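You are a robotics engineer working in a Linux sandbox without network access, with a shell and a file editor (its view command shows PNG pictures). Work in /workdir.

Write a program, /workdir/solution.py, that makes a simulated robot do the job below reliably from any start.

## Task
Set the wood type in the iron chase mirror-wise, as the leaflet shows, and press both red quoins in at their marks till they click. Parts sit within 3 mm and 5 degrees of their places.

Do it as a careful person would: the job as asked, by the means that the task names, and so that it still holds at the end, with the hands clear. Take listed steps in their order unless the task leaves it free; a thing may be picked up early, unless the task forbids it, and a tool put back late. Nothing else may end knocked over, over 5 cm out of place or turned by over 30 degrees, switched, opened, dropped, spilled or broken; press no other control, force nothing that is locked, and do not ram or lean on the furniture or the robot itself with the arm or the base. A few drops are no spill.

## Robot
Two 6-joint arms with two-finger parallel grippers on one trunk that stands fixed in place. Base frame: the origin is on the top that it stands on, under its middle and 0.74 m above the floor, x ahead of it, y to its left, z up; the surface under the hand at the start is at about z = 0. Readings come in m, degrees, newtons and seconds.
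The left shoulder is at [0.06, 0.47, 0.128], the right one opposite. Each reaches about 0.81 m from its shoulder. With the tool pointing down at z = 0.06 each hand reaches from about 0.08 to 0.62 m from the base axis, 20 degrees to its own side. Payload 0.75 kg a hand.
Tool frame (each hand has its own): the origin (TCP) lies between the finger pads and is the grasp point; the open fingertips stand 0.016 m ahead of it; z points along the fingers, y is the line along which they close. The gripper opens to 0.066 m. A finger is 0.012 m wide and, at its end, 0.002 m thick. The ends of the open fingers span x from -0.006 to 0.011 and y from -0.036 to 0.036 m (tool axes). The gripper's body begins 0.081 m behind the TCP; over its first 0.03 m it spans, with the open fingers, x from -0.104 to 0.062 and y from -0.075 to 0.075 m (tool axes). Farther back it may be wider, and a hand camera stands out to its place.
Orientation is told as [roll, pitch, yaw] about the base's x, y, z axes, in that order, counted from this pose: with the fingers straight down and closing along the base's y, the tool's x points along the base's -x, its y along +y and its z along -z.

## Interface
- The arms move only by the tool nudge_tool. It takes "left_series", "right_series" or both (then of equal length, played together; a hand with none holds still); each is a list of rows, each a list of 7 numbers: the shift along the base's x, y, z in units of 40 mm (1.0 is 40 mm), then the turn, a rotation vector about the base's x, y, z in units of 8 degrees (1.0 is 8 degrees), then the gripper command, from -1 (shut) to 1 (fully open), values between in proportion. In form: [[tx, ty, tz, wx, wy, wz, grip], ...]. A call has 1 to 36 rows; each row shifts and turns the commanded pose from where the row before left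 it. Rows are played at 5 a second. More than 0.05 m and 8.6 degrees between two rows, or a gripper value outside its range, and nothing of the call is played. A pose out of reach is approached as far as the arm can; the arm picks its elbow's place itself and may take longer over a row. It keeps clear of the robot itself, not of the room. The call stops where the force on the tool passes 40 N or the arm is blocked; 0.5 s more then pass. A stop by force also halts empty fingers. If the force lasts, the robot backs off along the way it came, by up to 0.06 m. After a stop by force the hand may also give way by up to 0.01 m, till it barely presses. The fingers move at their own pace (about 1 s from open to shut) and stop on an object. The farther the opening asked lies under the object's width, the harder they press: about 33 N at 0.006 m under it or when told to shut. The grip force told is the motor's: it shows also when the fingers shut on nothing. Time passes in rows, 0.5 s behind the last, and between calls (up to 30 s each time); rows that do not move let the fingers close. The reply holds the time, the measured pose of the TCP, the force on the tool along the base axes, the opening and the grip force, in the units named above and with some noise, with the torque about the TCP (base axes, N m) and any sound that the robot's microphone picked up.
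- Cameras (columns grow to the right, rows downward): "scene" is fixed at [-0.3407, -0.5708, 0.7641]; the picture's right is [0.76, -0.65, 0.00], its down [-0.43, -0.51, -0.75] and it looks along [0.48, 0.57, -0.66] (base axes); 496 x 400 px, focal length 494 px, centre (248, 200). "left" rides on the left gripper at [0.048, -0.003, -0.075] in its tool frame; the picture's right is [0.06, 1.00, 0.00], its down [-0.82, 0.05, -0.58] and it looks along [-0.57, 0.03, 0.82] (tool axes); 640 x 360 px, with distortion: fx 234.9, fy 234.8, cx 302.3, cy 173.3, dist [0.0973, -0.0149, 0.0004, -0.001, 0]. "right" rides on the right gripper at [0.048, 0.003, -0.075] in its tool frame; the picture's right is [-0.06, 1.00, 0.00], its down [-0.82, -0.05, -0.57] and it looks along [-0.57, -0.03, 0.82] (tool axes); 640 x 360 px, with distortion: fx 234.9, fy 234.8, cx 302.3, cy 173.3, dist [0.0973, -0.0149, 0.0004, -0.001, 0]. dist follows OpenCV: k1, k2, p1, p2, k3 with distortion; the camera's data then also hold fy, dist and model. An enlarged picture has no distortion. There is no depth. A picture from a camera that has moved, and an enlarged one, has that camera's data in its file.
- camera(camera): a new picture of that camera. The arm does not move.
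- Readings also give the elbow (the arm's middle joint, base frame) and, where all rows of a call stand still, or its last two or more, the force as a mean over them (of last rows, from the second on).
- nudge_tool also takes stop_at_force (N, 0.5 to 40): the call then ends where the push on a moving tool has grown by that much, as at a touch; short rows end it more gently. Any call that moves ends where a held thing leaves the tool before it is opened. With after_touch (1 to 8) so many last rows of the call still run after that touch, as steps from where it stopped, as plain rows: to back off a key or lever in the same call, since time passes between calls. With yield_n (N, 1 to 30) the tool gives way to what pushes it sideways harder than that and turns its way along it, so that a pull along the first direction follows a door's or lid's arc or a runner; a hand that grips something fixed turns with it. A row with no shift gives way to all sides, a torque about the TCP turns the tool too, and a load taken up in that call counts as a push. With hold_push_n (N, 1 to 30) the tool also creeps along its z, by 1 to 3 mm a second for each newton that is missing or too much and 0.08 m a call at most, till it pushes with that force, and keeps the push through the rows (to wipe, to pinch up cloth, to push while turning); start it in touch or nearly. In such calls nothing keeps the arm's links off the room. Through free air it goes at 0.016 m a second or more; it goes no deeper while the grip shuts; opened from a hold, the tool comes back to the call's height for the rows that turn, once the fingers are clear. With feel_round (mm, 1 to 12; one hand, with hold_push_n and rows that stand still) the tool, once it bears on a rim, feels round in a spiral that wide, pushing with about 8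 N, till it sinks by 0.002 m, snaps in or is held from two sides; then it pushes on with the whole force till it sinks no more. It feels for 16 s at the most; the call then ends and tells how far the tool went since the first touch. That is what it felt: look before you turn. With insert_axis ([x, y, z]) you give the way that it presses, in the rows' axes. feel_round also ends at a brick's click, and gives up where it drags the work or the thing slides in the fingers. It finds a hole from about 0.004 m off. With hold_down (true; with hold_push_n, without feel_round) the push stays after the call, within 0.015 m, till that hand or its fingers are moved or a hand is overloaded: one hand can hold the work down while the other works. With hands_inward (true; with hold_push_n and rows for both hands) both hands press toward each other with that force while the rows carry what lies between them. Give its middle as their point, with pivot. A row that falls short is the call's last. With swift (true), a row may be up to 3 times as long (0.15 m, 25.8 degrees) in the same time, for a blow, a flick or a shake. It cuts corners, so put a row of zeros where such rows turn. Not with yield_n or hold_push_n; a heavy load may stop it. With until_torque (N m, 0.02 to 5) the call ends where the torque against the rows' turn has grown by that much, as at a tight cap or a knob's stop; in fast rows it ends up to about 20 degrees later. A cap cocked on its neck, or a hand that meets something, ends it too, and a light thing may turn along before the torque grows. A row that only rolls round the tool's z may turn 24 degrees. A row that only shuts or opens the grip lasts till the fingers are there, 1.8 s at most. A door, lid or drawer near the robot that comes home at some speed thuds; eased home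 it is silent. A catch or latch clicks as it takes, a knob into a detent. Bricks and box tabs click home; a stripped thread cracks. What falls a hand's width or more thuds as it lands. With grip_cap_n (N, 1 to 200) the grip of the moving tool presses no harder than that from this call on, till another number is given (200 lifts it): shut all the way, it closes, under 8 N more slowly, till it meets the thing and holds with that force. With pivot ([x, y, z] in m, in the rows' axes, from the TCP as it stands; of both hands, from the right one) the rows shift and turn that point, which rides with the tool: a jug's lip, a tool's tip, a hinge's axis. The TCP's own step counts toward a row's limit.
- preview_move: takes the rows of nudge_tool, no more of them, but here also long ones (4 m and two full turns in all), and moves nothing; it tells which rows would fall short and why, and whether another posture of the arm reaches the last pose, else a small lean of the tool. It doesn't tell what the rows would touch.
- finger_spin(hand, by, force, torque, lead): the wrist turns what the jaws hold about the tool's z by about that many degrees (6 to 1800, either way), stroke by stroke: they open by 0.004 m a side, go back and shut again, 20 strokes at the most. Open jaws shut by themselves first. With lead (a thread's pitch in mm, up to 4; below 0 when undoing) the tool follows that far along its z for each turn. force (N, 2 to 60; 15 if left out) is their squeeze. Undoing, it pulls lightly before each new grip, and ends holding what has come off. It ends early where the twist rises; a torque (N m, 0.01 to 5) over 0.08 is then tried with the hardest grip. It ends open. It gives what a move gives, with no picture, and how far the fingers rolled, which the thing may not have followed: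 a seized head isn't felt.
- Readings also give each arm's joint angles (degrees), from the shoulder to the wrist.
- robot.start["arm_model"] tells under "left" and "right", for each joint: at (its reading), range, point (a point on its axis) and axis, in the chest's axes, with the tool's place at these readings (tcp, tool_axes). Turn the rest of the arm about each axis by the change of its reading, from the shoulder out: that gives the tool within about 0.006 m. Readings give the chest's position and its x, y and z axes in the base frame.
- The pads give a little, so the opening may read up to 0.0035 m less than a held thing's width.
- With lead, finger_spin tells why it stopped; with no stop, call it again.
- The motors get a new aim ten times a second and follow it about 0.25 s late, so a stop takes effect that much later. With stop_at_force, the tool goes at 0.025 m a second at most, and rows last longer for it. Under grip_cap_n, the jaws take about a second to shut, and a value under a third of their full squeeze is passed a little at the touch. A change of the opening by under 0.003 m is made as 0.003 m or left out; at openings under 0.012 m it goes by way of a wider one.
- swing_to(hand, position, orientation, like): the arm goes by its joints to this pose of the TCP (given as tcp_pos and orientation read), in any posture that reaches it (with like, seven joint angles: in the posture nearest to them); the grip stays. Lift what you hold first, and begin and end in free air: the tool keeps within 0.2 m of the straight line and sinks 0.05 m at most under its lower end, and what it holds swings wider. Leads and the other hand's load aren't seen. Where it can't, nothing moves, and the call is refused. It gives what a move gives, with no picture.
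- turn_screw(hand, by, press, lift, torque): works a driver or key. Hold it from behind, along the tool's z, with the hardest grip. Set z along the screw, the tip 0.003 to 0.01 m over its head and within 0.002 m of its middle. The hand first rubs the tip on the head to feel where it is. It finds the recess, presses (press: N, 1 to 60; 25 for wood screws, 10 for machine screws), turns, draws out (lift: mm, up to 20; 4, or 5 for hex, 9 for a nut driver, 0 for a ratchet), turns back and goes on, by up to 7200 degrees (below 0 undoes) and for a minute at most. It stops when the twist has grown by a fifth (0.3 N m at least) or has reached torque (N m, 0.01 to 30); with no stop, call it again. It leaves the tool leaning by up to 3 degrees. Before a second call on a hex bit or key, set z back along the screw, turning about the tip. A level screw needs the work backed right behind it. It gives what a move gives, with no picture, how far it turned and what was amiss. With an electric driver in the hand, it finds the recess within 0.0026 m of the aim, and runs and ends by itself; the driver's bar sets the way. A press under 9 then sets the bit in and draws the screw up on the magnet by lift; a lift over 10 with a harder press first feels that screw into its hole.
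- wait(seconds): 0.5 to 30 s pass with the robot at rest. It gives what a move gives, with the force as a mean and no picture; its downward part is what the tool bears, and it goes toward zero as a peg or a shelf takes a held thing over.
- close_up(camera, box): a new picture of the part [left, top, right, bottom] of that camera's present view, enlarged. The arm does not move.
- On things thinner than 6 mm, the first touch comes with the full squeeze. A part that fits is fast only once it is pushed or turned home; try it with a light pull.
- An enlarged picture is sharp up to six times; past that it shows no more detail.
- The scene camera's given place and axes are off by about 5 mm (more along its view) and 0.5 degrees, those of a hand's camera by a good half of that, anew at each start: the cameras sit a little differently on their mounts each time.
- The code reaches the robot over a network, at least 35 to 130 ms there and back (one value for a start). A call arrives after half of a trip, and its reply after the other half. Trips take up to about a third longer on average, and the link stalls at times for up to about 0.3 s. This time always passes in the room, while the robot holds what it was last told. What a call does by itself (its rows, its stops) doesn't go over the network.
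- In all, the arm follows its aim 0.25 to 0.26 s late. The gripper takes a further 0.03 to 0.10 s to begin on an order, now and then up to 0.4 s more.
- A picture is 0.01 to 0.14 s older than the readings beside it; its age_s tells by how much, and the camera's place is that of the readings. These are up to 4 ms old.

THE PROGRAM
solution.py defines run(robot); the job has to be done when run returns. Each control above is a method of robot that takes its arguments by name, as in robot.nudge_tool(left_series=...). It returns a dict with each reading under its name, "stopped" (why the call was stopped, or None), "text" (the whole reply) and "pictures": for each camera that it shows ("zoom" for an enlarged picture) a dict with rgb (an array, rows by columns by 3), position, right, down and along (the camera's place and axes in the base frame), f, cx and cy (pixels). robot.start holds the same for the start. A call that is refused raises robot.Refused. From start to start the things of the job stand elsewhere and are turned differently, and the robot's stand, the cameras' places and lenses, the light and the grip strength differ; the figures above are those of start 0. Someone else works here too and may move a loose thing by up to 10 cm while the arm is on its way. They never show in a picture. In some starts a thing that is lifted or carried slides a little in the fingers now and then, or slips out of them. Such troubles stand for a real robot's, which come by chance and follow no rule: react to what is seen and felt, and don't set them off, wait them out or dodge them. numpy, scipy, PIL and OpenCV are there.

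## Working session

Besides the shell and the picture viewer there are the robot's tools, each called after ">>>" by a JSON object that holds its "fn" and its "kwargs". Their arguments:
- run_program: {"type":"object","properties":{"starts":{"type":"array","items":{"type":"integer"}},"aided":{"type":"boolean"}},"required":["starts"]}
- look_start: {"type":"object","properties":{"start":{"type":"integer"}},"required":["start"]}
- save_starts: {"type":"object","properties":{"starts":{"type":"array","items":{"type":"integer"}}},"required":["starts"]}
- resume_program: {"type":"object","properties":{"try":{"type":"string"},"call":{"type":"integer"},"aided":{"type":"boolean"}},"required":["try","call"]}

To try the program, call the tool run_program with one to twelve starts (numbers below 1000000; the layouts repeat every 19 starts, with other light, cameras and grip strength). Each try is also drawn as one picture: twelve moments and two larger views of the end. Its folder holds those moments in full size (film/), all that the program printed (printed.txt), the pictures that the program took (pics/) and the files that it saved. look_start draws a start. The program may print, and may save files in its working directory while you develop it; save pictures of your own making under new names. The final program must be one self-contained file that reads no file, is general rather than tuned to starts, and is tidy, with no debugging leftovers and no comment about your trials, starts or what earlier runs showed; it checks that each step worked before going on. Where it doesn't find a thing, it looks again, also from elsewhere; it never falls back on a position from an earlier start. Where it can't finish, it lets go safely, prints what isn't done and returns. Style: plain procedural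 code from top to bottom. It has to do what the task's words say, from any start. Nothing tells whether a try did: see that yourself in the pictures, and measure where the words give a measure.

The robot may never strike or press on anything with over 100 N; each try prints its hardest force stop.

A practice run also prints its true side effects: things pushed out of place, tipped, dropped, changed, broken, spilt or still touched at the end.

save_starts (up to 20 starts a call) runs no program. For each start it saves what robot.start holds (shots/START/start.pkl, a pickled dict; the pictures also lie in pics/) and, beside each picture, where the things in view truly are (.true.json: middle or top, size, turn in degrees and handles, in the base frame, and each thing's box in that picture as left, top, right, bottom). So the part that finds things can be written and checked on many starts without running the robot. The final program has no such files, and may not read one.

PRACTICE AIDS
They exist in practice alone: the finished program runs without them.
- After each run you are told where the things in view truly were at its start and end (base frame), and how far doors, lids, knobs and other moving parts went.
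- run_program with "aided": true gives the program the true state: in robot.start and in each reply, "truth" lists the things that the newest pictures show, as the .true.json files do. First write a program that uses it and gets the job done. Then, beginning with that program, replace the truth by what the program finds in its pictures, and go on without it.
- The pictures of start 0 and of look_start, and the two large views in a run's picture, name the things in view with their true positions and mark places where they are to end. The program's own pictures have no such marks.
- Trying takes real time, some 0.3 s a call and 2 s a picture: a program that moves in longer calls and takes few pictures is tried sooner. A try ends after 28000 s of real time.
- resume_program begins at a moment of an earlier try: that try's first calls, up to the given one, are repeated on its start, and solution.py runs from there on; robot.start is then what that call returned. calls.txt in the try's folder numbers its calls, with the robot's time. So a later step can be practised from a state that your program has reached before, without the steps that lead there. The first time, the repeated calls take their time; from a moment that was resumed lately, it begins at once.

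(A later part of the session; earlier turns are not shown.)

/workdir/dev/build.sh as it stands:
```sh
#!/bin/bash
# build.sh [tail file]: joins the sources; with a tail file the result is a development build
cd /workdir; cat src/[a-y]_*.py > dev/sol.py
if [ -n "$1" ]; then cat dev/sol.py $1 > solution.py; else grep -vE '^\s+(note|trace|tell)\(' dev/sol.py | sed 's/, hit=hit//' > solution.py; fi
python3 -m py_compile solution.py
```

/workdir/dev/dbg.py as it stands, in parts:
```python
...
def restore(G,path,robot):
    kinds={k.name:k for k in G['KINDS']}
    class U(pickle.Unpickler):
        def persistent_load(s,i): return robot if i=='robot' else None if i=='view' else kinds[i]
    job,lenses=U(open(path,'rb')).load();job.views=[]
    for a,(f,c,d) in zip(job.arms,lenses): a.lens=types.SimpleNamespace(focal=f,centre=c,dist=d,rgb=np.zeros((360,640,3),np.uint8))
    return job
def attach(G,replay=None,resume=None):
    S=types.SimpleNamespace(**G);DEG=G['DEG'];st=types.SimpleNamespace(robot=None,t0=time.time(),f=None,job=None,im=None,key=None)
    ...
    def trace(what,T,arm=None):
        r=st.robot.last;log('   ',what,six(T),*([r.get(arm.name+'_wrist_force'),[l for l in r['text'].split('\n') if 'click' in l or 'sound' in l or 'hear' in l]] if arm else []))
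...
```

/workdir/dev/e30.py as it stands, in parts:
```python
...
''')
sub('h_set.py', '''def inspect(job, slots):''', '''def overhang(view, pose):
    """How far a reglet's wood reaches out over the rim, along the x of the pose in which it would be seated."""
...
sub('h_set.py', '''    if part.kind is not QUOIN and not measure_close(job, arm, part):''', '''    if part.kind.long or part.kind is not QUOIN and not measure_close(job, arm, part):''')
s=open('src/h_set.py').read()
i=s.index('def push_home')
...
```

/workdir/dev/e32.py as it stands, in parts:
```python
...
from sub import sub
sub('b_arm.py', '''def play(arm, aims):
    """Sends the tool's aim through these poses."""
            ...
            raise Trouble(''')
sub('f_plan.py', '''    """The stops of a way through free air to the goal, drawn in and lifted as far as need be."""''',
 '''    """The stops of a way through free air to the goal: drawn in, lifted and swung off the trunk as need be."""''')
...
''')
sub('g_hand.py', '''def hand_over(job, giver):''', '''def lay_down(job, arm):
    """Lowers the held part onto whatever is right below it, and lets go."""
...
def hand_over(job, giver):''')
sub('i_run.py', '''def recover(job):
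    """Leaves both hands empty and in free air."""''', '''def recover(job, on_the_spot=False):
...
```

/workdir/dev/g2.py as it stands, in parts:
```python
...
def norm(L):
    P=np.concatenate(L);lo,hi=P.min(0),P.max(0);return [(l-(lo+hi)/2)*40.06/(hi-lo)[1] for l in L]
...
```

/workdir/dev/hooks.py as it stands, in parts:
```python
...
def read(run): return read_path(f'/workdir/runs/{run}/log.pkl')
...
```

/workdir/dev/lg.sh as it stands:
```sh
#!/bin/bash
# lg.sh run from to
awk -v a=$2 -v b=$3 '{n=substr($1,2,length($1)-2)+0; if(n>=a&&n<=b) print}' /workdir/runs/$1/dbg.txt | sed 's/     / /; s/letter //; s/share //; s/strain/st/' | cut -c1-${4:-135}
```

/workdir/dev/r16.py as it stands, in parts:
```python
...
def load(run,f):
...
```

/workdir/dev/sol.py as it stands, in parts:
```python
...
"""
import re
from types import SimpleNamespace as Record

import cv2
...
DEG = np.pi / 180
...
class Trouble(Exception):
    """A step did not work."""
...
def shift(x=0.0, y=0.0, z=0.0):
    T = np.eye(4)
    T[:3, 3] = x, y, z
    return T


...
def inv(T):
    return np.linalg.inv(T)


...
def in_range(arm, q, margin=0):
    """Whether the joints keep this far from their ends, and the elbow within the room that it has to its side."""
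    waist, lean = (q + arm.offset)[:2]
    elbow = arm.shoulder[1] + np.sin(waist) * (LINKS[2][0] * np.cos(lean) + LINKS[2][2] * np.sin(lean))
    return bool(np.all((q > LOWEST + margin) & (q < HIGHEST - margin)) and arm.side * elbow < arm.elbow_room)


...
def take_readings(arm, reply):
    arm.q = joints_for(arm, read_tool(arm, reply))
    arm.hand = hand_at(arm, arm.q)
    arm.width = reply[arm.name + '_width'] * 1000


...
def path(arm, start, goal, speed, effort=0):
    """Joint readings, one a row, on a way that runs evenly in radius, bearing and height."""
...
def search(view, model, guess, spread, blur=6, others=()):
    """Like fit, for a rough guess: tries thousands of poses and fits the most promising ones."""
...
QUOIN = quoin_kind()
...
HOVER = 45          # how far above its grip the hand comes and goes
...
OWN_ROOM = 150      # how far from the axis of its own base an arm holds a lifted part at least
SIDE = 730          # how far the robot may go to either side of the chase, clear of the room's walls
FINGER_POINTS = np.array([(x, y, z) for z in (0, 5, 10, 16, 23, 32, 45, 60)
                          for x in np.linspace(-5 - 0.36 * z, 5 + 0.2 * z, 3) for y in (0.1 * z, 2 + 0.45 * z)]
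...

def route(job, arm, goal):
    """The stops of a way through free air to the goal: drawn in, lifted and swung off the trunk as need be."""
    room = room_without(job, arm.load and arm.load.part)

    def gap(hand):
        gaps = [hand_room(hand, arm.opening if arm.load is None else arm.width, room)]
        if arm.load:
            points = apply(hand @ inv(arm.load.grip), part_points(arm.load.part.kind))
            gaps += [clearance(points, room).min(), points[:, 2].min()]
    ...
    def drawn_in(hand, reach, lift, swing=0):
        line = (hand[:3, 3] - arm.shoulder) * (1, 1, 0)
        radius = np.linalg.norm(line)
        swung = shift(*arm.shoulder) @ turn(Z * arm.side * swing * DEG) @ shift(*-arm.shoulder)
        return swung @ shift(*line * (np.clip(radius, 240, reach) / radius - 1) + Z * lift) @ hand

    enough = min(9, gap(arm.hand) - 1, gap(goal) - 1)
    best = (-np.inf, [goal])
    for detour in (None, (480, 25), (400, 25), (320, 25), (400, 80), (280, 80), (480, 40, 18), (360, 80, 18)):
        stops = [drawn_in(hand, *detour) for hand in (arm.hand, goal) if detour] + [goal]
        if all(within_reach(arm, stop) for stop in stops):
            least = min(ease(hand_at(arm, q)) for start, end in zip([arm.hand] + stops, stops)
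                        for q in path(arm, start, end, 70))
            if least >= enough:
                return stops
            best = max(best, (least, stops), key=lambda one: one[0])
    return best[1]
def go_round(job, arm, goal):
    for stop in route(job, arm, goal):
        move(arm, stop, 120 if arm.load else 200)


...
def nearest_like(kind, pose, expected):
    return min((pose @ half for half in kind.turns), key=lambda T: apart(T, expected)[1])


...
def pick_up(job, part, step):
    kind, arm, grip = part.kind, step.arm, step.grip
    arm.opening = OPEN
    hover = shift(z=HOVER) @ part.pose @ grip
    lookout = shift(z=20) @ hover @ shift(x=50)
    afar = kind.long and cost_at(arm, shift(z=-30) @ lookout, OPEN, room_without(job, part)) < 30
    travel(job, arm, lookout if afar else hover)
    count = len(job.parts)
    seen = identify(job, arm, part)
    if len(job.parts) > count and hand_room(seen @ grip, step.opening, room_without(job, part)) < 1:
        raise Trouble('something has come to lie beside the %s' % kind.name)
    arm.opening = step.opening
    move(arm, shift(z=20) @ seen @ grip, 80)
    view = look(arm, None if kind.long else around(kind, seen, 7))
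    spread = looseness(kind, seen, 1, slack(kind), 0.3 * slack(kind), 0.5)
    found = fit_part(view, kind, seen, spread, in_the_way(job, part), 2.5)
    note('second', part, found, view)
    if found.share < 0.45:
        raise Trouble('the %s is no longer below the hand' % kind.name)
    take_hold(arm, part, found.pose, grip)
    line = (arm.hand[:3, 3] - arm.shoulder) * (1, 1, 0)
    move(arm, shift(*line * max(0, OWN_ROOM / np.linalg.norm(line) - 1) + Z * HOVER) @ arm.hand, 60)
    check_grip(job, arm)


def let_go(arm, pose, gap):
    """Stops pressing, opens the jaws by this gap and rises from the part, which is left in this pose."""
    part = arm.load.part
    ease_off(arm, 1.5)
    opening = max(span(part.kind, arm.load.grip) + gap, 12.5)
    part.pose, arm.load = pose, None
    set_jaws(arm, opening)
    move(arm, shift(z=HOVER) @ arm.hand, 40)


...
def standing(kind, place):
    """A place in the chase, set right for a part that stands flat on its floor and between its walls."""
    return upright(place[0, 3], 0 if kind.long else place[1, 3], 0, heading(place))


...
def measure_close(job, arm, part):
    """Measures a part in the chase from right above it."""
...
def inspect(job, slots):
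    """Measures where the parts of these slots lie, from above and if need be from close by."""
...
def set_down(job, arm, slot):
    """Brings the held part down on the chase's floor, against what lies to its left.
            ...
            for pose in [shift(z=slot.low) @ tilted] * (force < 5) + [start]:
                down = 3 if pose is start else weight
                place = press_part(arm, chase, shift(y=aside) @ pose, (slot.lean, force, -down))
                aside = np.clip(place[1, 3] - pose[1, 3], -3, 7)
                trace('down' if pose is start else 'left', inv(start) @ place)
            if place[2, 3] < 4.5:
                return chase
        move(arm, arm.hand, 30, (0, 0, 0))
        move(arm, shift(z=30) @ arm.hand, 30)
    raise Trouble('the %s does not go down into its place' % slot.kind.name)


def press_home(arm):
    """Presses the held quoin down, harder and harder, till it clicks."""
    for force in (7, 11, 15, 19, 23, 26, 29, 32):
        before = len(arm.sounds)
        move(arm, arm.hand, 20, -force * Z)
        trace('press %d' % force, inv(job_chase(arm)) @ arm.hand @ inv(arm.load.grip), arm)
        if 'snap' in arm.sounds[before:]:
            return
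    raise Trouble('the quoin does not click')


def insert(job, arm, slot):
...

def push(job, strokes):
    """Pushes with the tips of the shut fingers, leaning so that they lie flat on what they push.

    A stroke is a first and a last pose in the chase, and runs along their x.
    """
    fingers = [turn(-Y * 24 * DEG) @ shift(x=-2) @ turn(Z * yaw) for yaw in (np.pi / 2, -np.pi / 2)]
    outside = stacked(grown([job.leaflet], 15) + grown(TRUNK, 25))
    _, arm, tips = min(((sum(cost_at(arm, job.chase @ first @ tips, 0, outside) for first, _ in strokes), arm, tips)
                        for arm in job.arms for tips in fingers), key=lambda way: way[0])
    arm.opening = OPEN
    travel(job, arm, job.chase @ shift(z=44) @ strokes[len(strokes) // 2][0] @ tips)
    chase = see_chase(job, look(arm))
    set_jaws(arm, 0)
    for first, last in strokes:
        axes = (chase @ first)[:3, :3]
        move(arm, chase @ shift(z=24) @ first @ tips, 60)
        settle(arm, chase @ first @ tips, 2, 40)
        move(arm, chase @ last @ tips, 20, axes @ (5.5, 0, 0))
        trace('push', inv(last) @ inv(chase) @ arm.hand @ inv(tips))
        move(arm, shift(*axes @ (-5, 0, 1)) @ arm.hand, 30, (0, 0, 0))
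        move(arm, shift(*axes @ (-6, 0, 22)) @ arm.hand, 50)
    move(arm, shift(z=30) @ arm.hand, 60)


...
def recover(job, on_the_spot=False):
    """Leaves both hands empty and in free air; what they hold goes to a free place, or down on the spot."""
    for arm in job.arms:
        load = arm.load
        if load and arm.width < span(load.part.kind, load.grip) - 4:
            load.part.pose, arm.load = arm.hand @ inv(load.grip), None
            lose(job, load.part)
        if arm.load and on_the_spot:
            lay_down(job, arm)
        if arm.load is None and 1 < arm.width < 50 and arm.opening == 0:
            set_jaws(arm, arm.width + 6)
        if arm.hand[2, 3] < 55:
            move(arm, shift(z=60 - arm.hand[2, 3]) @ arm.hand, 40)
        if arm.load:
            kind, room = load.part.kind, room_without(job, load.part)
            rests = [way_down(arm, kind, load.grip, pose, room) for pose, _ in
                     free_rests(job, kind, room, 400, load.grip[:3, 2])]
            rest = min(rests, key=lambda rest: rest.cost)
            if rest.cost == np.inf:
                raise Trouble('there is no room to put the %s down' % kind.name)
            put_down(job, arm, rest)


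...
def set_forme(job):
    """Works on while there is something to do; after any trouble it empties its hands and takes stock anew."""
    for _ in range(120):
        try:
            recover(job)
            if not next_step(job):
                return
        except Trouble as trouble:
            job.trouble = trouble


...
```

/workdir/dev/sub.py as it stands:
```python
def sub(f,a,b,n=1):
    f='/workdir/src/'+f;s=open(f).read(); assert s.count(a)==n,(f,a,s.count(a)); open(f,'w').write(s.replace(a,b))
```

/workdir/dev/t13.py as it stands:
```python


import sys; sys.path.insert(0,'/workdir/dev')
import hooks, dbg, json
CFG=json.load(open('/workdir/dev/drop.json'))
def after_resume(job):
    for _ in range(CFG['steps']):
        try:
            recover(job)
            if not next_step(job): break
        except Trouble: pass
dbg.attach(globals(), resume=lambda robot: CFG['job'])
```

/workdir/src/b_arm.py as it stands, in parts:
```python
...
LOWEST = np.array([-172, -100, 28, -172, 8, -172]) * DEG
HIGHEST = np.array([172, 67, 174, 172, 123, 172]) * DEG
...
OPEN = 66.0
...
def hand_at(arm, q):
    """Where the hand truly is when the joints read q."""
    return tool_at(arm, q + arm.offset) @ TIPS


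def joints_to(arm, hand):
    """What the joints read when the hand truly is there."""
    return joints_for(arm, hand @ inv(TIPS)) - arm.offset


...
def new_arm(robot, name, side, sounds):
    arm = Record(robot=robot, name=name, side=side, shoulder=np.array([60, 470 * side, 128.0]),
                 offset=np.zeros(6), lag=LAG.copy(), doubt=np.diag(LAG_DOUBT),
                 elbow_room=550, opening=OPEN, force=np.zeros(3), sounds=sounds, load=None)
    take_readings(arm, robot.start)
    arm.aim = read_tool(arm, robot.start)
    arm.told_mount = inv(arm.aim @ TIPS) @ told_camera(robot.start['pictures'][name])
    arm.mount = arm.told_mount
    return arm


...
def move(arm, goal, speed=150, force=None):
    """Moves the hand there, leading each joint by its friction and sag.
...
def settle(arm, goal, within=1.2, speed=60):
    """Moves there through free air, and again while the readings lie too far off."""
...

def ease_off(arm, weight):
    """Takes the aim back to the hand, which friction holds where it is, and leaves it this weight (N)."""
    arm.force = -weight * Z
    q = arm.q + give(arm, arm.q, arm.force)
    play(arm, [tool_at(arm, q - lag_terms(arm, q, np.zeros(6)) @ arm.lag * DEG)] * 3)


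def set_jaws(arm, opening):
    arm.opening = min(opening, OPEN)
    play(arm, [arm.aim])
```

```bash
cd /workdir; dev/lg.sh 054_start6031 455 580 150 | grep -vE "place (&|wide|S|T|O|P|N|I|R|narrow)|push|grip (P|R)|chase" | uniq -c | tail -42; ls runs/054_start6031/jobs | tail -8 | tr '\n' ' '
```

```text
      1 [456] grip I 0.95 n 171 st 0.4 | moved -0.5 0.0 -0.8 0.1 -0.1 0.0 | grip 0.3 0.0 12.1 -0.5 -0.1 180.0 w 41.2
      1 [458] grip I 0.96 n 171 st 0.1 | moved 0.1 0.0 0.2 -0.0 0.2 -0.0 | grip 0.4 0.1 11.9 -0.1 -0.1 180.0 w 41.2
      1 [462] low 3.7 -0.6 2.5 -0.1 0.1 -0.1
      1 [463] left -1.8 -0.2 1.0 -0.1 0.2 0.1
      1 [464] down -1.8 -0.3 0.7 0.0 -0.1 0.1
      1 [470] R 108.3 -226.6 0.5 0.1 1.5 -137.2 right cost 0.0 grip 0.0 0.0 11.0 0.0 0.0 0.0  t 1273
      1 [474] identify R 0.77 n 415 st 0.7 | 108.4 -227.1 -1.0 -0.3 -0.2 -137.5
      1 [476] second R 0.85 n 409 st 0.9 | 108.4 -227.5 -0.5 -0.5 -0.5 -137.5
      1 [487] low 2.1 -0.3 2.3 -0.2 0.2 -0.0
      1 [488] left -0.0 0.4 3.5 -0.3 -0.1 -0.1
      1 [489] down 0.2 0.6 0.2 -0.1 0.2 0.1
      1 [495] P 462.3 112.2 0.3 0.2 -0.9 -16.9 left cost 1.4 grip 0.0 0.0 11.4 -15.7 0.0 179.3  t 1308
      1 [499] identify P 0.82 n 330 st 0.9 | 462.2 112.9 2.1 0.3 -0.4 -16.6
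      1 [501] second P 0.87 n 329 st 0.6 | 462.3 112.6 2.4 0.4 -0.2 -16.6
      1 [512] low 2.8 -0.2 14.4 0.0 0.1 -0.2
      1 [513] left -2.4 0.6 10.0 0.2 0.4 -0.0
      1 [514] down -2.5 0.1 0.9 0.1 0.2 -0.0
      1 [563] thick reglet 477.0 -20.4 0.7 -1.3 -2.0 94.1 right cost 4.5 grip 0.0 0.0 7.9 0.0 -10.0 0.0  t 1424
      1 [566] identify thick reglet 0.92 n 278 st 0.2 | 476.2 -19.2 0.5 0.1 -0.1 94.1
      1 [568] second thick reglet 0.90 n 275 st 0.1 | 476.0 -19.3 0.5 0.1 -0.1 94.1
     97 [574] !! Trouble: a place is out of the reach of the right arm
      2 [577] !! Trouble: a place is out of the reach of the right arm
      1 [577] !! Not done: the thick reglet is not in its place; the quoin is not in its place; the quoin is not in its place; 0 of the 2 quoins clicked home.
      1 [577] END & -0.9 0.4 0.0 0.2 | wide spacer -0.9 0.3 0.0 0.1 | S -1.1 0.1 0.0 0.2 | T -2.3 0.3 0.0 0.1 | O -0.8 -0.3 0.0 0.1 | P -0.9 -0.1 0.0 0.2 | th
      1 [577] END narrow spacer -0.3 -0.1 0.0 0.2 | S -0.5 0.0 0.0 -0.2 | T -0.4 0.2 0.0 -0.3 | N -0.4 -0.2 0.0 -0.3 | I -0.4 0.1 0.0 0.4 | R -0.4 0.0 0.0 0.6
      1 [577] END thick reglet -
      1 [577] END quoin - | quoin -
0396.pkl 0420.pkl 0446.pkl 0470.pkl 0495.pkl 0520.pkl 0561.pkl 0563.pkl 
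```

```bash
cd /workdir; cat > dev/r32.py <<'E'
import sys;sys.path.insert(0,'/workdir/dev')
import hooks,dbg,numpy as np,sol as S
from sol import *
L=hooks.read('054_start6031')
job=dbg.restore(vars(S),'/workdir/runs/054_start6031/jobs/0563.pkl',None)
arm=job.arms[1]
for i in range(566,578):
    n,k,r=L[i]
    if n=='nudge_tool': print(i,list(k),r['right_tcp_pos'],r['right_orientation'],r['right_joint angles'],r['right_width'])
take_readings(arm,L[573][2] if L[573][0]=='nudge_tool' else L[572][2])
print(arm.q/DEG,arm.elbow_room,arm.offset/DEG,in_range(arm,arm.q))
take_readings(arm,L[574][2] if L[574][0]=='nudge_tool' else L[573][2])
print(arm.q/DEG,in_range(arm,arm.q))
E
python3 dev/r32.py; for s in 6032:690:704 6034:718:732 6049:658:672 6049:696:708 6049:732:744; do IFS=: read a b c <<<$s; echo == $a; dev/lg.sh 054_start$a $b $c 100 | grep -E "low|left|down|press|grip q" | sed 's/\[\]//' ; done
```

```text
567 ['right_series'] [0.4734, -0.0181, 0.0494] [-0.4, 12.3, -82.9] [44.3, 58.5, 0.0, 29.6, 10.1, 84.8, 126.8] 0.0269
569 ['right_series'] [0.471, -0.0204, 0.0195] [-1.0, 11.6, -83.5] [44.3, 58.5, 0.0, 35.1, 10.0, 80.1, 126.5] 0.0269
570 ['right_series'] [0.4726, -0.0183, 0.0333] [-0.1, 12.5, -83.2] [44.4, 57.5, 0.0, 34.6, 10.1, 80.4, 126.5] 0.0269
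571 ['right_series'] [0.4724, -0.0195, 0.0228] [-0.5, 11.9, -83.2] [44.4, 58.3, 0.0, 34.8, 9.9, 80.1, 126.4] 0.0269
572 ['right_series'] [0.4715, -0.0191, 0.0244] [-0.7, 12.0, -83.2] [44.4, 58.3, 0.0, 34.6, 10.1, 80.4, 126.4] 0.0269
573 ['right_series'] [0.4725, -0.019, 0.0268] [-0.5, 12.1, -83.2] [44.3, 58.2, 0.0, 34.3, 10.0, 80.6, 126.4] 0.0269
574 ['right_series'] [0.4725, -0.0191, 0.0245] [-0.5, 12.2, -83.2] [44.3, 58.3, 0.0, 34.6, 10.1, 80.2, 126.3] 0.0115
575 ['right_series'] [0.4722, -0.0194, 0.0244] [-0.6, 12.2, -83.2] [44.3, 58.2, 0.0, 34.8, 10.2, 80.1, 126.3] 0.0115
576 ['right_series'] [0.4722, -0.0194, 0.0245] [-0.5, 12.3, -83.3] [44.3, 57.9, 0.0, 35.3, 10.3, 79.7, 126.2] 0.0115
577 ['right_series'] [0.4713, -0.0208, 0.0246] [-0.9, 12.0, -83.3] [44.2, 57.9, 0.0, 35.4, 10.3, 80.2, 126.2] 0.0246
[ 44.34  58.22  34.3   10.01  80.58 126.44] 706.6816121200974 [-0.06 -0.01  0.26 -2.23  0.24  2.76] True
[ 44.31  58.15  34.91  10.11  80.   126.3 ] True
== 6032
[693] low 0.0 -5.5 1.9 -0.4 0.1 -0.2
[694] left -0.1 2.0 4.9 -6.4 -0.0 0.5
[695] down -0.4 2.2 1.2 -0.1 -0.2 0.3
[696] press 7 -50.6 45.0 1.8 0.2 0.0 -0.7 [2.1, 3.8, 14.2] 
[697] press 11 -50.3 44.5 1.8 0.2 -0.1 -0.7 [5.1, 8.8, 18.7] 
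[698] press 15 -50.4 44.5 1.8 0.3 -0.1 -0.6 [2.1, 6.1, 19.1] 
[699] press 19 -50.4 44.4 1.3 0.3 -0.2 -0.6 [2.9, 8.9, 21.6] 
[700] press 23 -50.6 44.5 -0.4 0.5 -0.2 -0.5 [3.0, 6.8, 22.3] 
[701] press 26 -50.9 44.5 -2.5 0.7 -0.3 -0.5 [4.9, 12.4, 24.7] 
[702] press 29 -51.2 44.7 -5.4 0.9 -0.5 -0.3 [5.6, 9.5, 22.5] 
== 6034
[721] low 0.8 -4.7 2.1 -0.3 0.0 0.2
[722] left 0.5 1.1 4.3 -6.5 -0.1 0.1
[723] down 0.7 1.2 1.8 -0.1 -0.1 0.3
[724] press 7 -52.6 45.3 1.4 0.2 0.1 0.2 [2.7, 6.6, 14.3] 
[725] press 11 -52.5 44.9 1.5 0.2 0.0 0.2 [3.3, 6.2, 18.1] 
[726] press 15 -52.6 44.9 1.2 0.2 0.0 0.2 [3.5, 6.9, 18.3] 
[727] press 19 -52.6 44.9 0.1 0.3 -0.1 0.1 [3.5, 7.5, 21.1] 
[728] press 23 -53.2 45.0 -1.5 0.5 -0.1 0.1 [3.1, 6.2, 22.4] 
[729] press 26 -53.4 45.3 -3.4 0.7 -0.2 0.2 [4.9, 12.9, 25.2] 
[730] press 29 -53.8 45.0 -6.5 1.0 -0.3 0.2 [6.5, 15.2, 24.0] 
== 6049
[662] low 0.3 -2.3 1.8 0.6 0.1 -0.1
[663] left -0.1 1.2 3.4 -6.5 0.1 -0.2
[664] down -0.0 1.3 1.1 -0.0 -0.1 0.3
[665] press 7 -53.3 45.9 0.9 -0.1 -0.0 -0.1 [-0.9, 4.3, 9.9] 
[666] press 11 -53.4 45.9 0.7 -0.3 -0.0 -0.2 [3.4, -9.9, 19.9] 
[667] press 15 -53.6 45.9 -0.3 -0.5 -0.0 -0.2 [4.2, -10.6, 20.5] 
[668] press 19 -53.5 45.8 -1.8 -0.6 -0.1 -0.2 [5.1, -11.3, 24.9] 
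[669] press 23 -54.1 45.8 -3.9 -0.9 -0.2 -0.2 [5.4, -13.4, 23.7] 
[670] press 26 -54.6 45.7 -6.8 -1.2 -0.2 -0.2 [4.7, -13.0, 23.1] 
[671] !! Trouble: the left arm was stopped: stopped in row 6 (left hand): the force on the tool pass
== 6049
[697] low 0.4 -2.3 1.7 0.3 0.1 -0.3
[698] left -0.0 1.6 3.2 -6.2 0.3 0.1
[699] down 0.1 1.7 1.2 0.0 -0.1 0.0
[700] press 7 -53.1 45.8 1.0 0.0 0.1 -0.4 [-0.5, 3.9, 9.9] 
[701] press 11 -53.3 45.9 0.8 0.0 0.1 -0.4 [0.5, -4.1, 17.9] 
[702] press 15 -53.4 45.9 -0.0 -0.1 0.1 -0.4 [2.8, -5.9, 18.8] 
[703] press 19 -53.6 46.1 -0.7 -0.2 0.1 -0.4 [3.7, -8.7, 20.6] 
[704] press 23 -53.8 45.8 -3.8 -0.5 0.0 -0.4 [4.3, -13.9, 23.9] 
[705] press 26 -54.1 45.8 -6.1 -0.7 0.0 -0.4 [1.9, -4.1, 22.0] 
[706] press 29 -54.6 45.7 -8.2 -0.9 -0.1 -0.5 [4.9, -12.4, 28.4] 
[707] !! Trouble: the left arm was stopped: stopped in row 4 (left hand): the force on the tool pass
== 6049
[733] low -0.9 -2.6 2.0 0.2 0.4 -0.1
[734] left -1.2 0.3 3.9 -6.5 0.0 0.0
[735] down -1.2 0.9 1.5 -0.1 0.2 0.0
[736] press 7 -54.0 46.4 0.8 0.3 0.2 -0.1 [-0.7, 1.5, 13.0] 
[737] press 11 -54.0 45.9 -0.6 0.1 0.2 -0.1 [5.0, -8.9, 19.6] 
[738] press 15 -54.2 46.0 -0.9 0.1 0.1 -0.1 [1.1, -3.1, 20.4] 
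[739] press 19 -54.4 46.1 -2.0 0.0 -0.0 -0.1 [3.4, -7.8, 23.1] 
[740] press 23 -54.9 46.0 -4.0 -0.1 -0.2 -0.1 [3.8, -9.6, 23.8] 
[741] press 26 -54.9 45.8 -6.8 -0.4 -0.4 0.0 [5.4, -13.4, 25.6] 
[742] press 29 -55.3 45.4 -8.8 -0.7 -0.6 -0.0 [6.2, -14.4, 30.4] 
[743] !! Trouble: the left arm was stopped: stopped in row 3 (left hand): the force on the tool pass
```

```bash
cd /workdir; cat > dev/r33.py <<'E'
import sys,re,glob
for f in sorted(sum((glob.glob('/workdir/runs/%s_start*/dbg.txt'%r) for r in sys.argv[1:]),[])):
    out=[];cur=None
    for l in open(f):
        m=re.search(r'press (\d+) (\S+) (\S+) (\S+) .*?\[(\S+), (\S+), (\S+)\]',l)
        if m:
            if m[1]=='7': cur=[];out.append(cur)
            cur.append((int(m[1]),float(m[4]),float(m[7])))
        elif 'passed its limit' in l and cur: cur.append((99,cur[-1][1],40))
    print(f.split('/')[3][-4:],' | '.join('%s dz%.0f f%.0f'%('X' if c[-1][0]==99 else c[-1][0],c[-1][1]-c[0][1],max(v[2] for v in c if v[0]!=99)) for c in out),end='  ;; ')
E
python3 dev/r33.py 049 050 051 054; echo; dev/lg.sh 054_start6049 768 851 100 | grep -E "press|cost|grip q"; dev/lg.sh 054_start6032 704 797 100 | grep -E "press"
```

```text
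6001 11 dz-1 f17 | 11 dz-1 f14  ;; 6002 11 dz-2 f14 | 7 dz0 f14  ;; 6003 11 dz-1 f16 | 15 dz-1 f20  ;; 6004 11 dz-1 f17 | 19 dz-2 f24  ;; 6005 11 dz-1 f18 | 7 dz0 f8  ;; 6006 15 dz-1 f19 | 7 dz0 f14  ;; 6007 15 dz-2 f21 | 7 dz0 f15  ;; 6008 11 dz-1 f13 | 7 dz0 f11  ;; 6009 11 dz-1 f15 | 7 dz0 f10  ;; 6010 15 dz-2 f19 | 7 dz0 f12  ;; 6011 11 dz-1 f13 | 15 dz-2 f19  ;; 6012 11 dz-1 f19 | 7 dz0 f9  ;; 6013 19 dz-3 f21 | 19 dz-3 f20  ;; 6014 7 dz0 f6 | 15 dz-1 f18  ;; 6015 11 dz-1 f19 | 7 dz0 f10  ;; 6016 15 dz-1 f16 | 15 dz-1 f21  ;; 6017 11 dz-1 f18 | 11 dz-1 f14  ;; 6018 11 dz-1 f17 | 11 dz-1 f14  ;; 6010 15 dz-1 f18 | 11 dz-1 f14  ;; 6019 11 dz-1 f15 | 7 dz0 f12  ;; 6020 15 dz-1 f19 | 11 dz-1 f14  ;; 6021 11 dz-1 f12 | 11 dz-1 f15  ;; 6022 11 dz-1 f14 | 7 dz0 f10  ;; 6023 19 dz-3 f21 | 7 dz0 f13  ;; 6024 15 dz-1 f20 | 7 dz0 f16  ;; 6025 11 dz-1 f17 | 7 dz0 f12  ;; 6026 11 dz-1 f19 | 7 dz0 f12  ;; 6027 11 dz-1 f16 | 7 dz0 f13  ;; 6028 11 dz-1 f14 | 7 dz0 f9  ;; 6030   ;; 6029 7 dz0 f14 | 11 dz-1 f18  ;; 6031   ;; 6032 X dz-7 f25 | 32 dz-8 f32 | 23 dz-4 f23  ;; 6033 15 dz-1 f17 | 11 dz-1 f10  ;; 6034 X dz-8 f25 | 23 dz-6 f23 | 7 dz0 f16  ;; 6035 7 dz0 f13 | 19 dz-2 f19  ;; 6036 11 dz-1 f18 | 11 dz-1 f19  ;; 6037 11 dz-1 f19 | 11 dz-1 f16  ;; 6038 23 dz-3 f24 | 11 dz-1 f12  ;; 6039 11 dz-1 f15 | 15 dz-1 f18  ;; 6040 11 dz-1 f13 | 7 dz0 f15  ;; 6049 X dz-8 f25 | X dz-9 f28 | X dz-10 f30 | 23 dz-5 f23 | 15 dz-1 f20  ;; 
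[771] press 7 -53.9 46.0 0.7 0.1 0.6 0.0 [-1.1, 1.1, 12.3] []
[772] press 11 -54.3 46.1 0.3 0.0 0.7 0.0 [2.9, -8.2, 20.3] []
[773] press 15 -54.3 46.2 -0.2 -0.2 0.7 -0.1 [0.4, -1.2, 18.6] []
[774] press 19 -54.7 46.1 -1.1 -0.3 0.7 -0.1 [2.6, -10.1, 23.4] []
[775] press 23 -54.8 45.4 -4.2 -0.7 0.7 0.1 [5.7, -13.9, 23.3] ['heard: snap']
[779] quoin 481.2 100.1 8.1 11.4 88.8 -11.8 left cost 39.4 grip 0.0 0.0 11.0 -75.7 -58.1 58.1 via 35
[789] grip quoin 0.76 n 190 st 0.2 | moved 0.2 -0.0 -0.4 -0.0 0.1 0.2 | grip 0.3 0.5 11.0 -75.5 -58.
[792] grip quoin 0.66 n 190 st 0.1 | moved -0.0 0.0 -0.0 -0.2 -0.1 0.0 | grip 0.3 0.5 11.0 -75.4 -58
[798] quoin 354.2 195.2 8.0 -48.3 80.3 48.3 left cost 12.8 grip 0.0 0.0 11.0 81.7 -0.0 -160.4 via 18
[807] grip quoin 0.85 n 224 st 0.1 | moved 0.2 -0.0 0.1 0.0 -0.1 0.1 | grip -0.4 -0.0 11.1 -82.0 -0.
[810] grip quoin 0.97 n 225 st 0.0 | moved -0.0 0.0 -0.0 -0.0 0.3 0.0 | grip -0.4 -0.0 11.1 -81.6 -0
[815] quoin 188.8 273.4 0.0 0.0 0.0 34.9 left cost 0.1 grip 0.0 0.0 14.0 0.0 0.0 0.0  t 1899
[825] grip quoin 0.69 n 273 st 0.4 | moved -0.1 0.0 0.3 0.1 0.8 0.1 | grip 0.5 -0.0 13.7 -0.1 -0.6 -
[827] grip quoin 0.85 n 271 st 0.0 | moved 0.1 0.0 0.2 0.0 0.0 0.0 | grip 0.4 -0.0 13.5 -0.1 -0.7 -0
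[836] press 7 -53.5 -44.0 0.6 0.5 0.2 -0.3 [1.7, -5.2, 14.7] []
[837] press 11 -53.6 -43.8 0.3 0.5 0.2 -0.3 [4.0, -10.8, 20.2] []
[838] press 15 -54.0 -43.8 -0.6 0.5 0.2 -0.3 [-1.2, 1.1, 17.1] ['heard: snap']
[733] press 7 -50.6 45.2 2.0 0.3 0.2 -0.1 [2.1, 3.9, 13.7] []
[734] press 11 -50.9 44.8 1.8 0.2 0.2 -0.1 [3.3, 6.5, 19.7] []
[735] press 15 -50.9 44.6 1.7 0.2 0.2 0.0 [3.8, 6.7, 19.0] []
[736] press 19 -50.8 44.3 1.5 0.2 0.1 0.0 [4.1, 7.9, 21.1] []
[737] press 23 -50.7 44.4 0.2 0.3 0.1 0.0 [3.0, 6.8, 22.6] []
[738] press 26 -51.1 44.5 -1.5 0.5 -0.0 0.0 [3.8, 10.1, 22.3] []
[739] press 29 -51.5 44.5 -4.4 0.7 -0.1 0.1 [5.3, 13.5, 25.1] []
[740] press 32 -51.5 45.1 -6.1 1.0 -0.3 0.0 [6.9, 15.0, 32.5] ['heard: snap']
[781] press 7 -51.3 -45.1 1.6 0.4 -0.1 0.1 [2.9, 4.9, 15.8] []
[782] press 11 -51.4 -45.5 1.5 0.5 -0.3 0.0 [4.2, 6.3, 19.3] []
[783] press 15 -51.6 -45.6 0.9 0.8 -0.5 0.1 [4.0, 7.2, 16.4] []
[784] press 19 -51.4 -45.7 0.1 1.0 -0.7 0.1 [4.5, 7.6, 19.4] []
[785] press 23 -51.5 -45.0 -2.3 1.5 -0.8 0.1 [7.2, 15.0, 23.1] ['heard: snap']
```

```bash
cd /workdir; cat > dev/e33.py <<'E'
import sys; sys.path.insert(0,'dev')
from sub import sub
sub('a_head.py','import re\n','import re\nfrom contextlib import suppress\n')
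sub('b_arm.py','''def ease_off(arm, weight):''','''def rise(arm, height, speed, outward=0):
    """Lifts the hand, and draws it in or out as far as it must to stay within the arm's reach."""
    line = (arm.hand[:3, 3] - arm.shoulder) * (1, 1, 0)
    for inward in (0, 5, 10, 15, 25, 40, -15, -40):
        q = joints_to(arm, shift(*line / np.linalg.norm(line) * (outward - inward) + Z * height) @ arm.hand)
        q[3:] = q[3:].clip(LOWEST[3:] + DEG, HIGHEST[3:] - DEG)
        if in_range(arm, q, DEG / 2):
            break
    move(arm, hand_at(arm, q), speed)


def ease_off(arm, weight):''')
sub('g_hand.py','''    line = (arm.hand[:3, 3] - arm.shoulder) * (1, 1, 0)
    move(arm, shift(*line * max(0, OWN_ROOM / np.linalg.norm(line) - 1) + Z * HOVER) @ arm.hand, 60)
''','''    rise(arm, HOVER, 60, max(0, OWN_ROOM - np.linalg.norm((arm.hand[:3, 3] - arm.shoulder)[:2])))
''')
sub('g_hand.py','''    move(arm, shift(z=HOVER) @ arm.hand, 40)''','''    rise(arm, HOVER, 40)''')
sub('h_set.py','''        move(arm, shift(z=30) @ arm.hand, 30)''','''        rise(arm, 30, 30)''')
sub('h_set.py','''    move(arm, shift(z=30) @ arm.hand, 60)''','''    rise(arm, 30, 60)''')
sub('i_run.py','''            move(arm, shift(z=60 - arm.hand[2, 3]) @ arm.hand, 40)''','''            rise(arm, 60 - arm.hand[2, 3], 40)''')
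s=open('src/h_set.py').read()
i=s.index('def press_home');j=s.index('def push(job')
s=s[:i]+'''def bear_down(arm, depth):
    """Presses down harder and harder, till a quoin clicks or the hand has sunk by this depth."""
    height, before = arm.hand[2, 3], len(arm.sounds)
    for force in (7, 11, 15, 19, 23, 26, 29, 32):
        move(arm, arm.hand, 20, -force * Z)
        trace('press %d' % force, inv(job_chase(arm)) @ arm.hand, arm)
        if 'snap' in arm.sounds[before:] or arm.hand[2, 3] < height - depth:
            return


def press_home(arm, home):
    """Presses the held quoin home and lets go; where the jaws slide on it, their shut tips press on its top."""
    grip, before = arm.load.grip, len(arm.sounds)
    top = arm.hand @ inv(grip) @ shift(*QUOIN.size[2] * Z - grip[:3, 3]) @ grip @ shift(x=23 * grip[2, 0])
    bear_down(arm, 3.5)
    let_go(arm, home, 4)
    if arm.sounds[before:][-1:] != ['snap']:
        set_jaws(arm, 0)
        settle(arm, shift(z=7) @ top)
        move(arm, top, 20, -3 * Z)
        with suppress(Trouble):
            bear_down(arm, 8)
        ease_off(arm, 0)
        rise(arm, HOVER, 40)
    set_jaws(arm, OPEN)
    if arm.sounds[before:][-1:] != ['snap']:
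        raise Trouble('the quoin has not clicked home')


def insert(job, arm, slot):
    part = arm.load.part
    chase = set_down(job, arm, slot)
    place = standing(part.kind, inv(chase) @ arm.hand @ inv(arm.load.grip))
    if part.kind is QUOIN:
        press_home(arm, job.chase @ nearest_like(QUOIN, slot.home, place))
        slot.part, part.slot = part, slot
        return
    let_go(arm, job.chase @ place, 4)
    set_jaws(arm, OPEN)
    slot.part, part.slot = part, slot
    if part.kind.long or not measure_close(job, arm, part):
        inspect(job, [slot])
    if slot.part is None:
        raise Trouble('the %s is not where it was set down' % part.kind.name)


'''+s[j:]
open('src/h_set.py','w').write(s)
E
python3 dev/e33.py; grep -n "shift(z=[A-Z0-9 -]*) @ arm.hand" src/*.py; ls runs/054_start6049/jobs | tail -12 | tr '\n' ' '; dev/lg.sh 054_start6049 600 665 60 | grep cost; echo '{"job":"/workdir/runs/054_start6031/jobs/0563.pkl","steps":12}' > dev/drop.json; dev/build.sh dev/t13.py; awk 'length>120' dev/sol.py
```

```text
0586.pkl 0595.pkl 0597.pkl 0621.pkl 0645.pkl 0680.pkl 0716.pkl 0752.pkl 0779.pkl 0798.pkl 0815.pkl 0842.pkl [624] quoin 100.8 -128.0 8.0 100.3 42.4 -100.3 right cost 13
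[645] quoin 144.2 132.1 0.0 0.0 0.0 103.2 left cost 0.1 grip
```

>>> {"fn": "resume_program", "kwargs": {"try": "054_start6031", "call": 563}}

```text
start 6031: the program ran to its end; ended at 1326 s after 113 calls; force stops 0; side effects: none; picture: runs/055_start6031/film.png
truly, at the start (base frame, m): letter p block middle [0.268, -0.215, 0.012], turned 152.0 degrees; letter o block middle [0.328, 0.3, 0.012], turned 130.0 degrees; letter t block middle [0.384, -0.184, 0.012], turned -60.0 degrees; letter s block middle [0.158, 0.315, 0.012], turned -119.0 degrees; wide spacer middle [0.032, 0.276, 0.008], turned -137.0 degrees; ampersand block middle [0.111, -0.129, 0.012], turned 51.0 degrees; thin reglet middle [0.185, 0.215, 0.008], turned -17.0 degrees; letter p block middle [0.458, 0.118, 0.012], turned -16.0 degrees; letter i block middle [0.317, 0.202, 0.012], turned -82.0 degrees; letter n block middle [0.461, -0.22, 0.012], turned -104.0 degrees; letter t block middle [0.22, 0.382, 0.012], turned -86.0 degrees; letter s block middle [0.388, -0.276, 0.012], turned 159.0 degrees; narrow spacer middle [0.392, 0.191, 0.008], turned -87.0 degrees; thick reglet middle [0.473, -0.013, 0.008], turned 95.0 degrees; wedge quoin middle [0.393, 0.116, 0.008], turned -86.0 degrees; wedge quoin middle [0.406, -0.094, 0.011], turned -98.0 degrees
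truly, at the end (base frame, m): letter o block middle [0.325, -0.042, 0.024], turned -90.0 degrees; letter t block middle [0.325, -0.014, 0.024], turned -90.0 degrees; letter s block middle [0.274, 0.057, 0.024], turned -90.0 degrees; wide spacer middle [0.325, 0.038, 0.02], turned -90.0 degrees; ampersand block middle [0.325, 0.068, 0.024], turned -90.0 degrees; thin reglet middle [0.3, 0.0, 0.02], turned -90.0 degrees; letter p block middle [0.274, -0.072, 0.024], turned -90.0 degrees; letter r block middle [0.274, -0.043, 0.024], turned -90.0 degrees; letter i block middle [0.274, -0.022, 0.024], turned 90.0 degrees; letter n block middle [0.274, 0.002, 0.024], turned -90.0 degrees; letter t block middle [0.274, 0.031, 0.024], turned -90.0 degrees; letter s block middle [0.325, 0.012, 0.024], turned -90.0 degrees; narrow spacer middle [0.274, 0.078, 0.02], turned -90.0 degrees; thick reglet middle [0.247, 0.0, 0.02], turned -90.0 degrees; wedge quoin middle [0.232, 0.045, 0.023], turned 90.0 degrees; wedge quoin middle [0.232, -0.045, 0.023], turned 90.0 degrees
```

```bash
cd /workdir; echo '{"job":"/workdir/runs/054_start6049/jobs/0645.pkl","steps":5}' > dev/drop.json; dev/build.sh dev/t13.py
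```

```text
(no output)
```

>>> {"fn": "resume_program", "kwargs": {"try": "054_start6049", "call": 645}}

```text
start 6049: the program ran to its end; ended at 1447 s after 112 calls; force stops 0; side effects: none; picture: runs/056_start6049/film.png
truly, at the start (base frame, m): letter p block middle [0.06, -0.328, 0.012], turned -147.0 degrees; letter o block middle [0.33, 0.422, 0.012], turned 82.0 degrees; letter t block middle [0.085, -0.223, 0.012], turned 150.0 degrees; letter s block middle [0.336, 0.201, 0.012], turned -8.0 degrees; wide spacer middle [0.464, -0.028, 0.008], turned -72.0 degrees; ampersand block middle [0.122, -0.143, 0.012], turned 111.0 degrees; thin reglet middle [0.396, 0.339, 0.008], turned -92.0 degrees; letter p block middle [0.148, 0.372, 0.012], turned 16.0 degrees; letter r block middle [0.48, -0.199, 0.012], turned 143.0 degrees; letter i block middle [0.158, 0.014, 0.012], turned 3.0 degrees; letter n block middle [0.362, -0.237, 0.012], turned -4.0 degrees; letter t block middle [0.445, 0.237, 0.012], turned 148.0 degrees; letter s block middle [0.258, -0.256, 0.012], turned 171.0 degrees; narrow spacer middle [0.241, 0.247, 0.008], turned -70.0 degrees; thick reglet middle [0.36, -0.318, 0.008], turned -3.0 degrees; wedge quoin middle [0.494, 0.097, 0.008], turned 75.0 degrees
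truly, at the end (base frame, m): letter p block middle [0.325, -0.072, 0.024], turned -90.0 degrees; letter t block middle [0.274, 0.031, 0.024], turned -90.0 degrees; letter p block middle [0.274, -0.072, 0.024], turned -90.0 degrees; letter r block middle [0.274, -0.043, 0.024], turned -90.0 degrees; letter i block middle [0.274, -0.021, 0.024], turned -90.0 degrees; letter n block middle [0.274, 0.002, 0.024], turned -90.0 degrees; letter s block middle [0.274, 0.057, 0.024], turned -90.0 degrees; narrow spacer middle [0.274, 0.078, 0.02], turned -90.0 degrees; thick reglet middle [0.247, 0.0, 0.02], turned 90.0 degrees; wedge quoin middle [0.232, -0.045, 0.023], turned 90.0 degrees; wedge quoin middle [0.232, 0.045, 0.023], turned 90.0 degrees; letter k block middle [0.308, -0.384, 0.012], turned -87.0 degrees; printing block middle [0.67, -0.52, 0.006], turned -71.0 degrees; leaflet middle [0.644, -0.043, 0.133], turned -95.0 degrees
```

```bash
cd /workdir; r=$(ls runs | tail -1); echo $r; grep -E "press|Trouble" runs/$r/dbg.txt | cut -c1-110
```

```text
056_start6049
[666]     press 7 -54.2 45.8 13.1 -0.2 -0.6 0.0 [0.6, -1.2, 11.5] []
[667]     press 11 -54.4 45.9 13.0 -0.3 -0.7 -0.1 [4.0, -8.6, 16.4] []
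[668]     press 15 -54.4 45.9 12.7 -0.5 -0.8 -0.2 [4.2, -10.2, 22.6] []
[669]     press 19 -54.4 46.1 11.0 -0.7 -0.9 -0.2 [5.7, -13.5, 23.0] []
[670]     press 23 -54.7 45.8 8.3 -1.1 -1.0 -0.2 [6.4, -17.3, 23.2] []
[678]     press 7 -54.5 46.4 22.3 0.1 -0.8 -0.1 [1.3, -0.6, 14.4] []
[679]     press 11 -54.9 47.0 21.2 0.0 -0.9 -0.2 [3.1, -7.1, 20.5] ['heard: snap']
[740]     press 7 -53.5 -43.9 14.2 -0.1 -0.3 -0.1 [-2.4, 7.9, 9.6] []
[741]     press 11 -53.6 -43.8 14.1 -0.1 -0.3 -0.1 [-1.2, 6.0, 13.8] []
[742]     press 15 -53.9 -43.6 13.3 -0.1 -0.2 -0.1 [3.0, -13.2, 21.3] []
[743]     press 19 -53.9 -43.6 11.9 -0.2 -0.1 -0.2 [0.0, -2.3, 21.5] []
[744]     press 23 -54.1 -43.6 9.7 -0.3 -0.1 -0.2 [3.9, -15.0, 23.8] []
[752]     press 7 -53.8 -42.7 22.1 0.2 -0.1 0.0 [-3.6, 9.2, 8.3] []
[753]     press 11 -53.8 -42.6 21.9 0.3 -0.1 0.0 [-1.6, 6.3, 12.2] []
[754]     press 15 -54.2 -42.6 20.8 0.2 -0.1 0.0 [1.3, -1.9, 17.9] ['heard: snap']
```

```bash
cd /workdir; cat > dev/e34.py <<'E'
import sys; sys.path.insert(0,'dev')
from sub import sub
sub('b_arm.py','force=np.zeros(3), sounds=sounds, load=None)','force=np.zeros(3), sounds=sounds, load=None, setbacks=0)')
sub('f_plan.py','''FINGER_POINTS = ''','''DETOURS = (None, (480, 25), (400, 25), (320, 25), (400, 80), (280, 80), (480, 40, 18), (360, 80, 18))
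FINGER_POINTS = ''')
sub('f_plan.py','def route(job, arm, goal):','def route(job, arm, goal, detours):')
sub('f_plan.py','''    for detour in (None, (480, 25), (400, 25), (320, 25), (400, 80), (280, 80), (480, 40, 18), (360, 80, 18)):''','''    for detour in detours:''')
sub('f_plan.py','''    for stop in route(job, arm, goal):
        move(arm, stop, 120 if arm.load else 200)
''','''    """Takes the hand to the goal through free air; after a way that has failed, by a wider one."""
    stops = route(job, arm, goal, DETOURS[arm.setbacks % len(DETOURS):])
    arm.setbacks += 1
    for stop in stops:
        move(arm, stop, 120 if arm.load else 200)
    arm.setbacks = 0
''')
sub('i_run.py','''    for _ in range(120):
        try:
            recover(job)
''','''    attempts = 0
    for _ in range(120):
        try:
            attempts += 1
            recover(job, on_the_spot=attempts > 5)
            attempts = 0
''')
s=open('dev/dbg.py').read().replace("    return job\ndef attach","    for a in job.arms: a.setbacks=getattr(a,'setbacks',0)\n    return job\ndef attach");open('dev/dbg.py','w').write(s)
E
python3 dev/e34.py; dev/build.sh dev/t4.py; awk 'length>120' dev/sol.py; rm -rf src_v11; cp -r src src_v11; for s in 6033:330:342 6036:484:495; do IFS=: read a b c <<<$s; dev/lg.sh 054_start$a $b $c 110 | tail -4; done; python3 - <<'E'
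import sys;sys.path.insert(0,'dev')
import hooks,numpy as np
for run,a,rg in (('054_start6033','right',range(335,342)),('054_start6036','left',range(488,495))):
    L=hooks.read(run)
    for i in rg:
        n,k,r=L[i]
        if n=='nudge_tool': print(i,np.round(np.array(r[a+'_tcp_pos'])*1000,1),r[a+'_joint angles'][1:4:2],end='; ')
    print()
E
```

```text
[330] S 51.3 -323.9 0.1 0.2 0.2 -44.0 right cost 5.9 grip 0.0 0.0 11.5 0.0 -15.0 0.0 via 119.0 100.5 0.0 0.0 0
[334] identify S 0.91 n 391 st 0.2 | 50.8 -323.6 0.6 0.2 0.5 -44.5
[336] second S 0.88 n 391 st 0.1 | 50.6 -323.7 0.5 0.3 0.5 -44.5
[341] !! Trouble: something is in the way of the right hand
[486] grip P 0.89 n 253 st 0.1 | moved -0.2 0.0 0.1 -0.1 0.1 0.0 | grip 0.4 0.0 12.1 -15.3 0.2 179.3 w 41.2
[488] grip P 0.90 n 254 st 0.0 | moved 0.1 -0.0 0.1 -0.1 0.2 0.0 | grip 0.5 -0.0 12.1 -15.0 0.3 179.3 w 41.2
[489] chase  0.76 n 135 st 0.6 | -0.2 0.6 -0.5 -0.3 0.2 -0.1
[494] !! Trouble: something is in the way of the left hand
335 [  48.  -307.4   49.3] [-18.7, 147.7]; 337 [  46.7 -302.1   29.7] [-14.8, 149.1]; 338 [  47.  -302.2   29.5] [-14.8, 149.2]; 339 [  47.3 -302.8   28.8] [-14.6, 149.2]; 340 [  47.  -302.9   28.7] [-14.5, 149.2]; 341 [  47.1 -302.8   28.8] [-14.6, 149.2]; 
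490 [269.2 -73.1  61.6] [46.4, 49.8]; 491 [270.2 -73.   66.1] [46.4, 49.0]; 492 [270.5 -73.7  66.4] [46.4, 49.0]; 493 [270.  -73.8  64.5] [46.3, 49.4]; 494 [268.9 -71.3  59.3] [46.3, 50.5]; 
```

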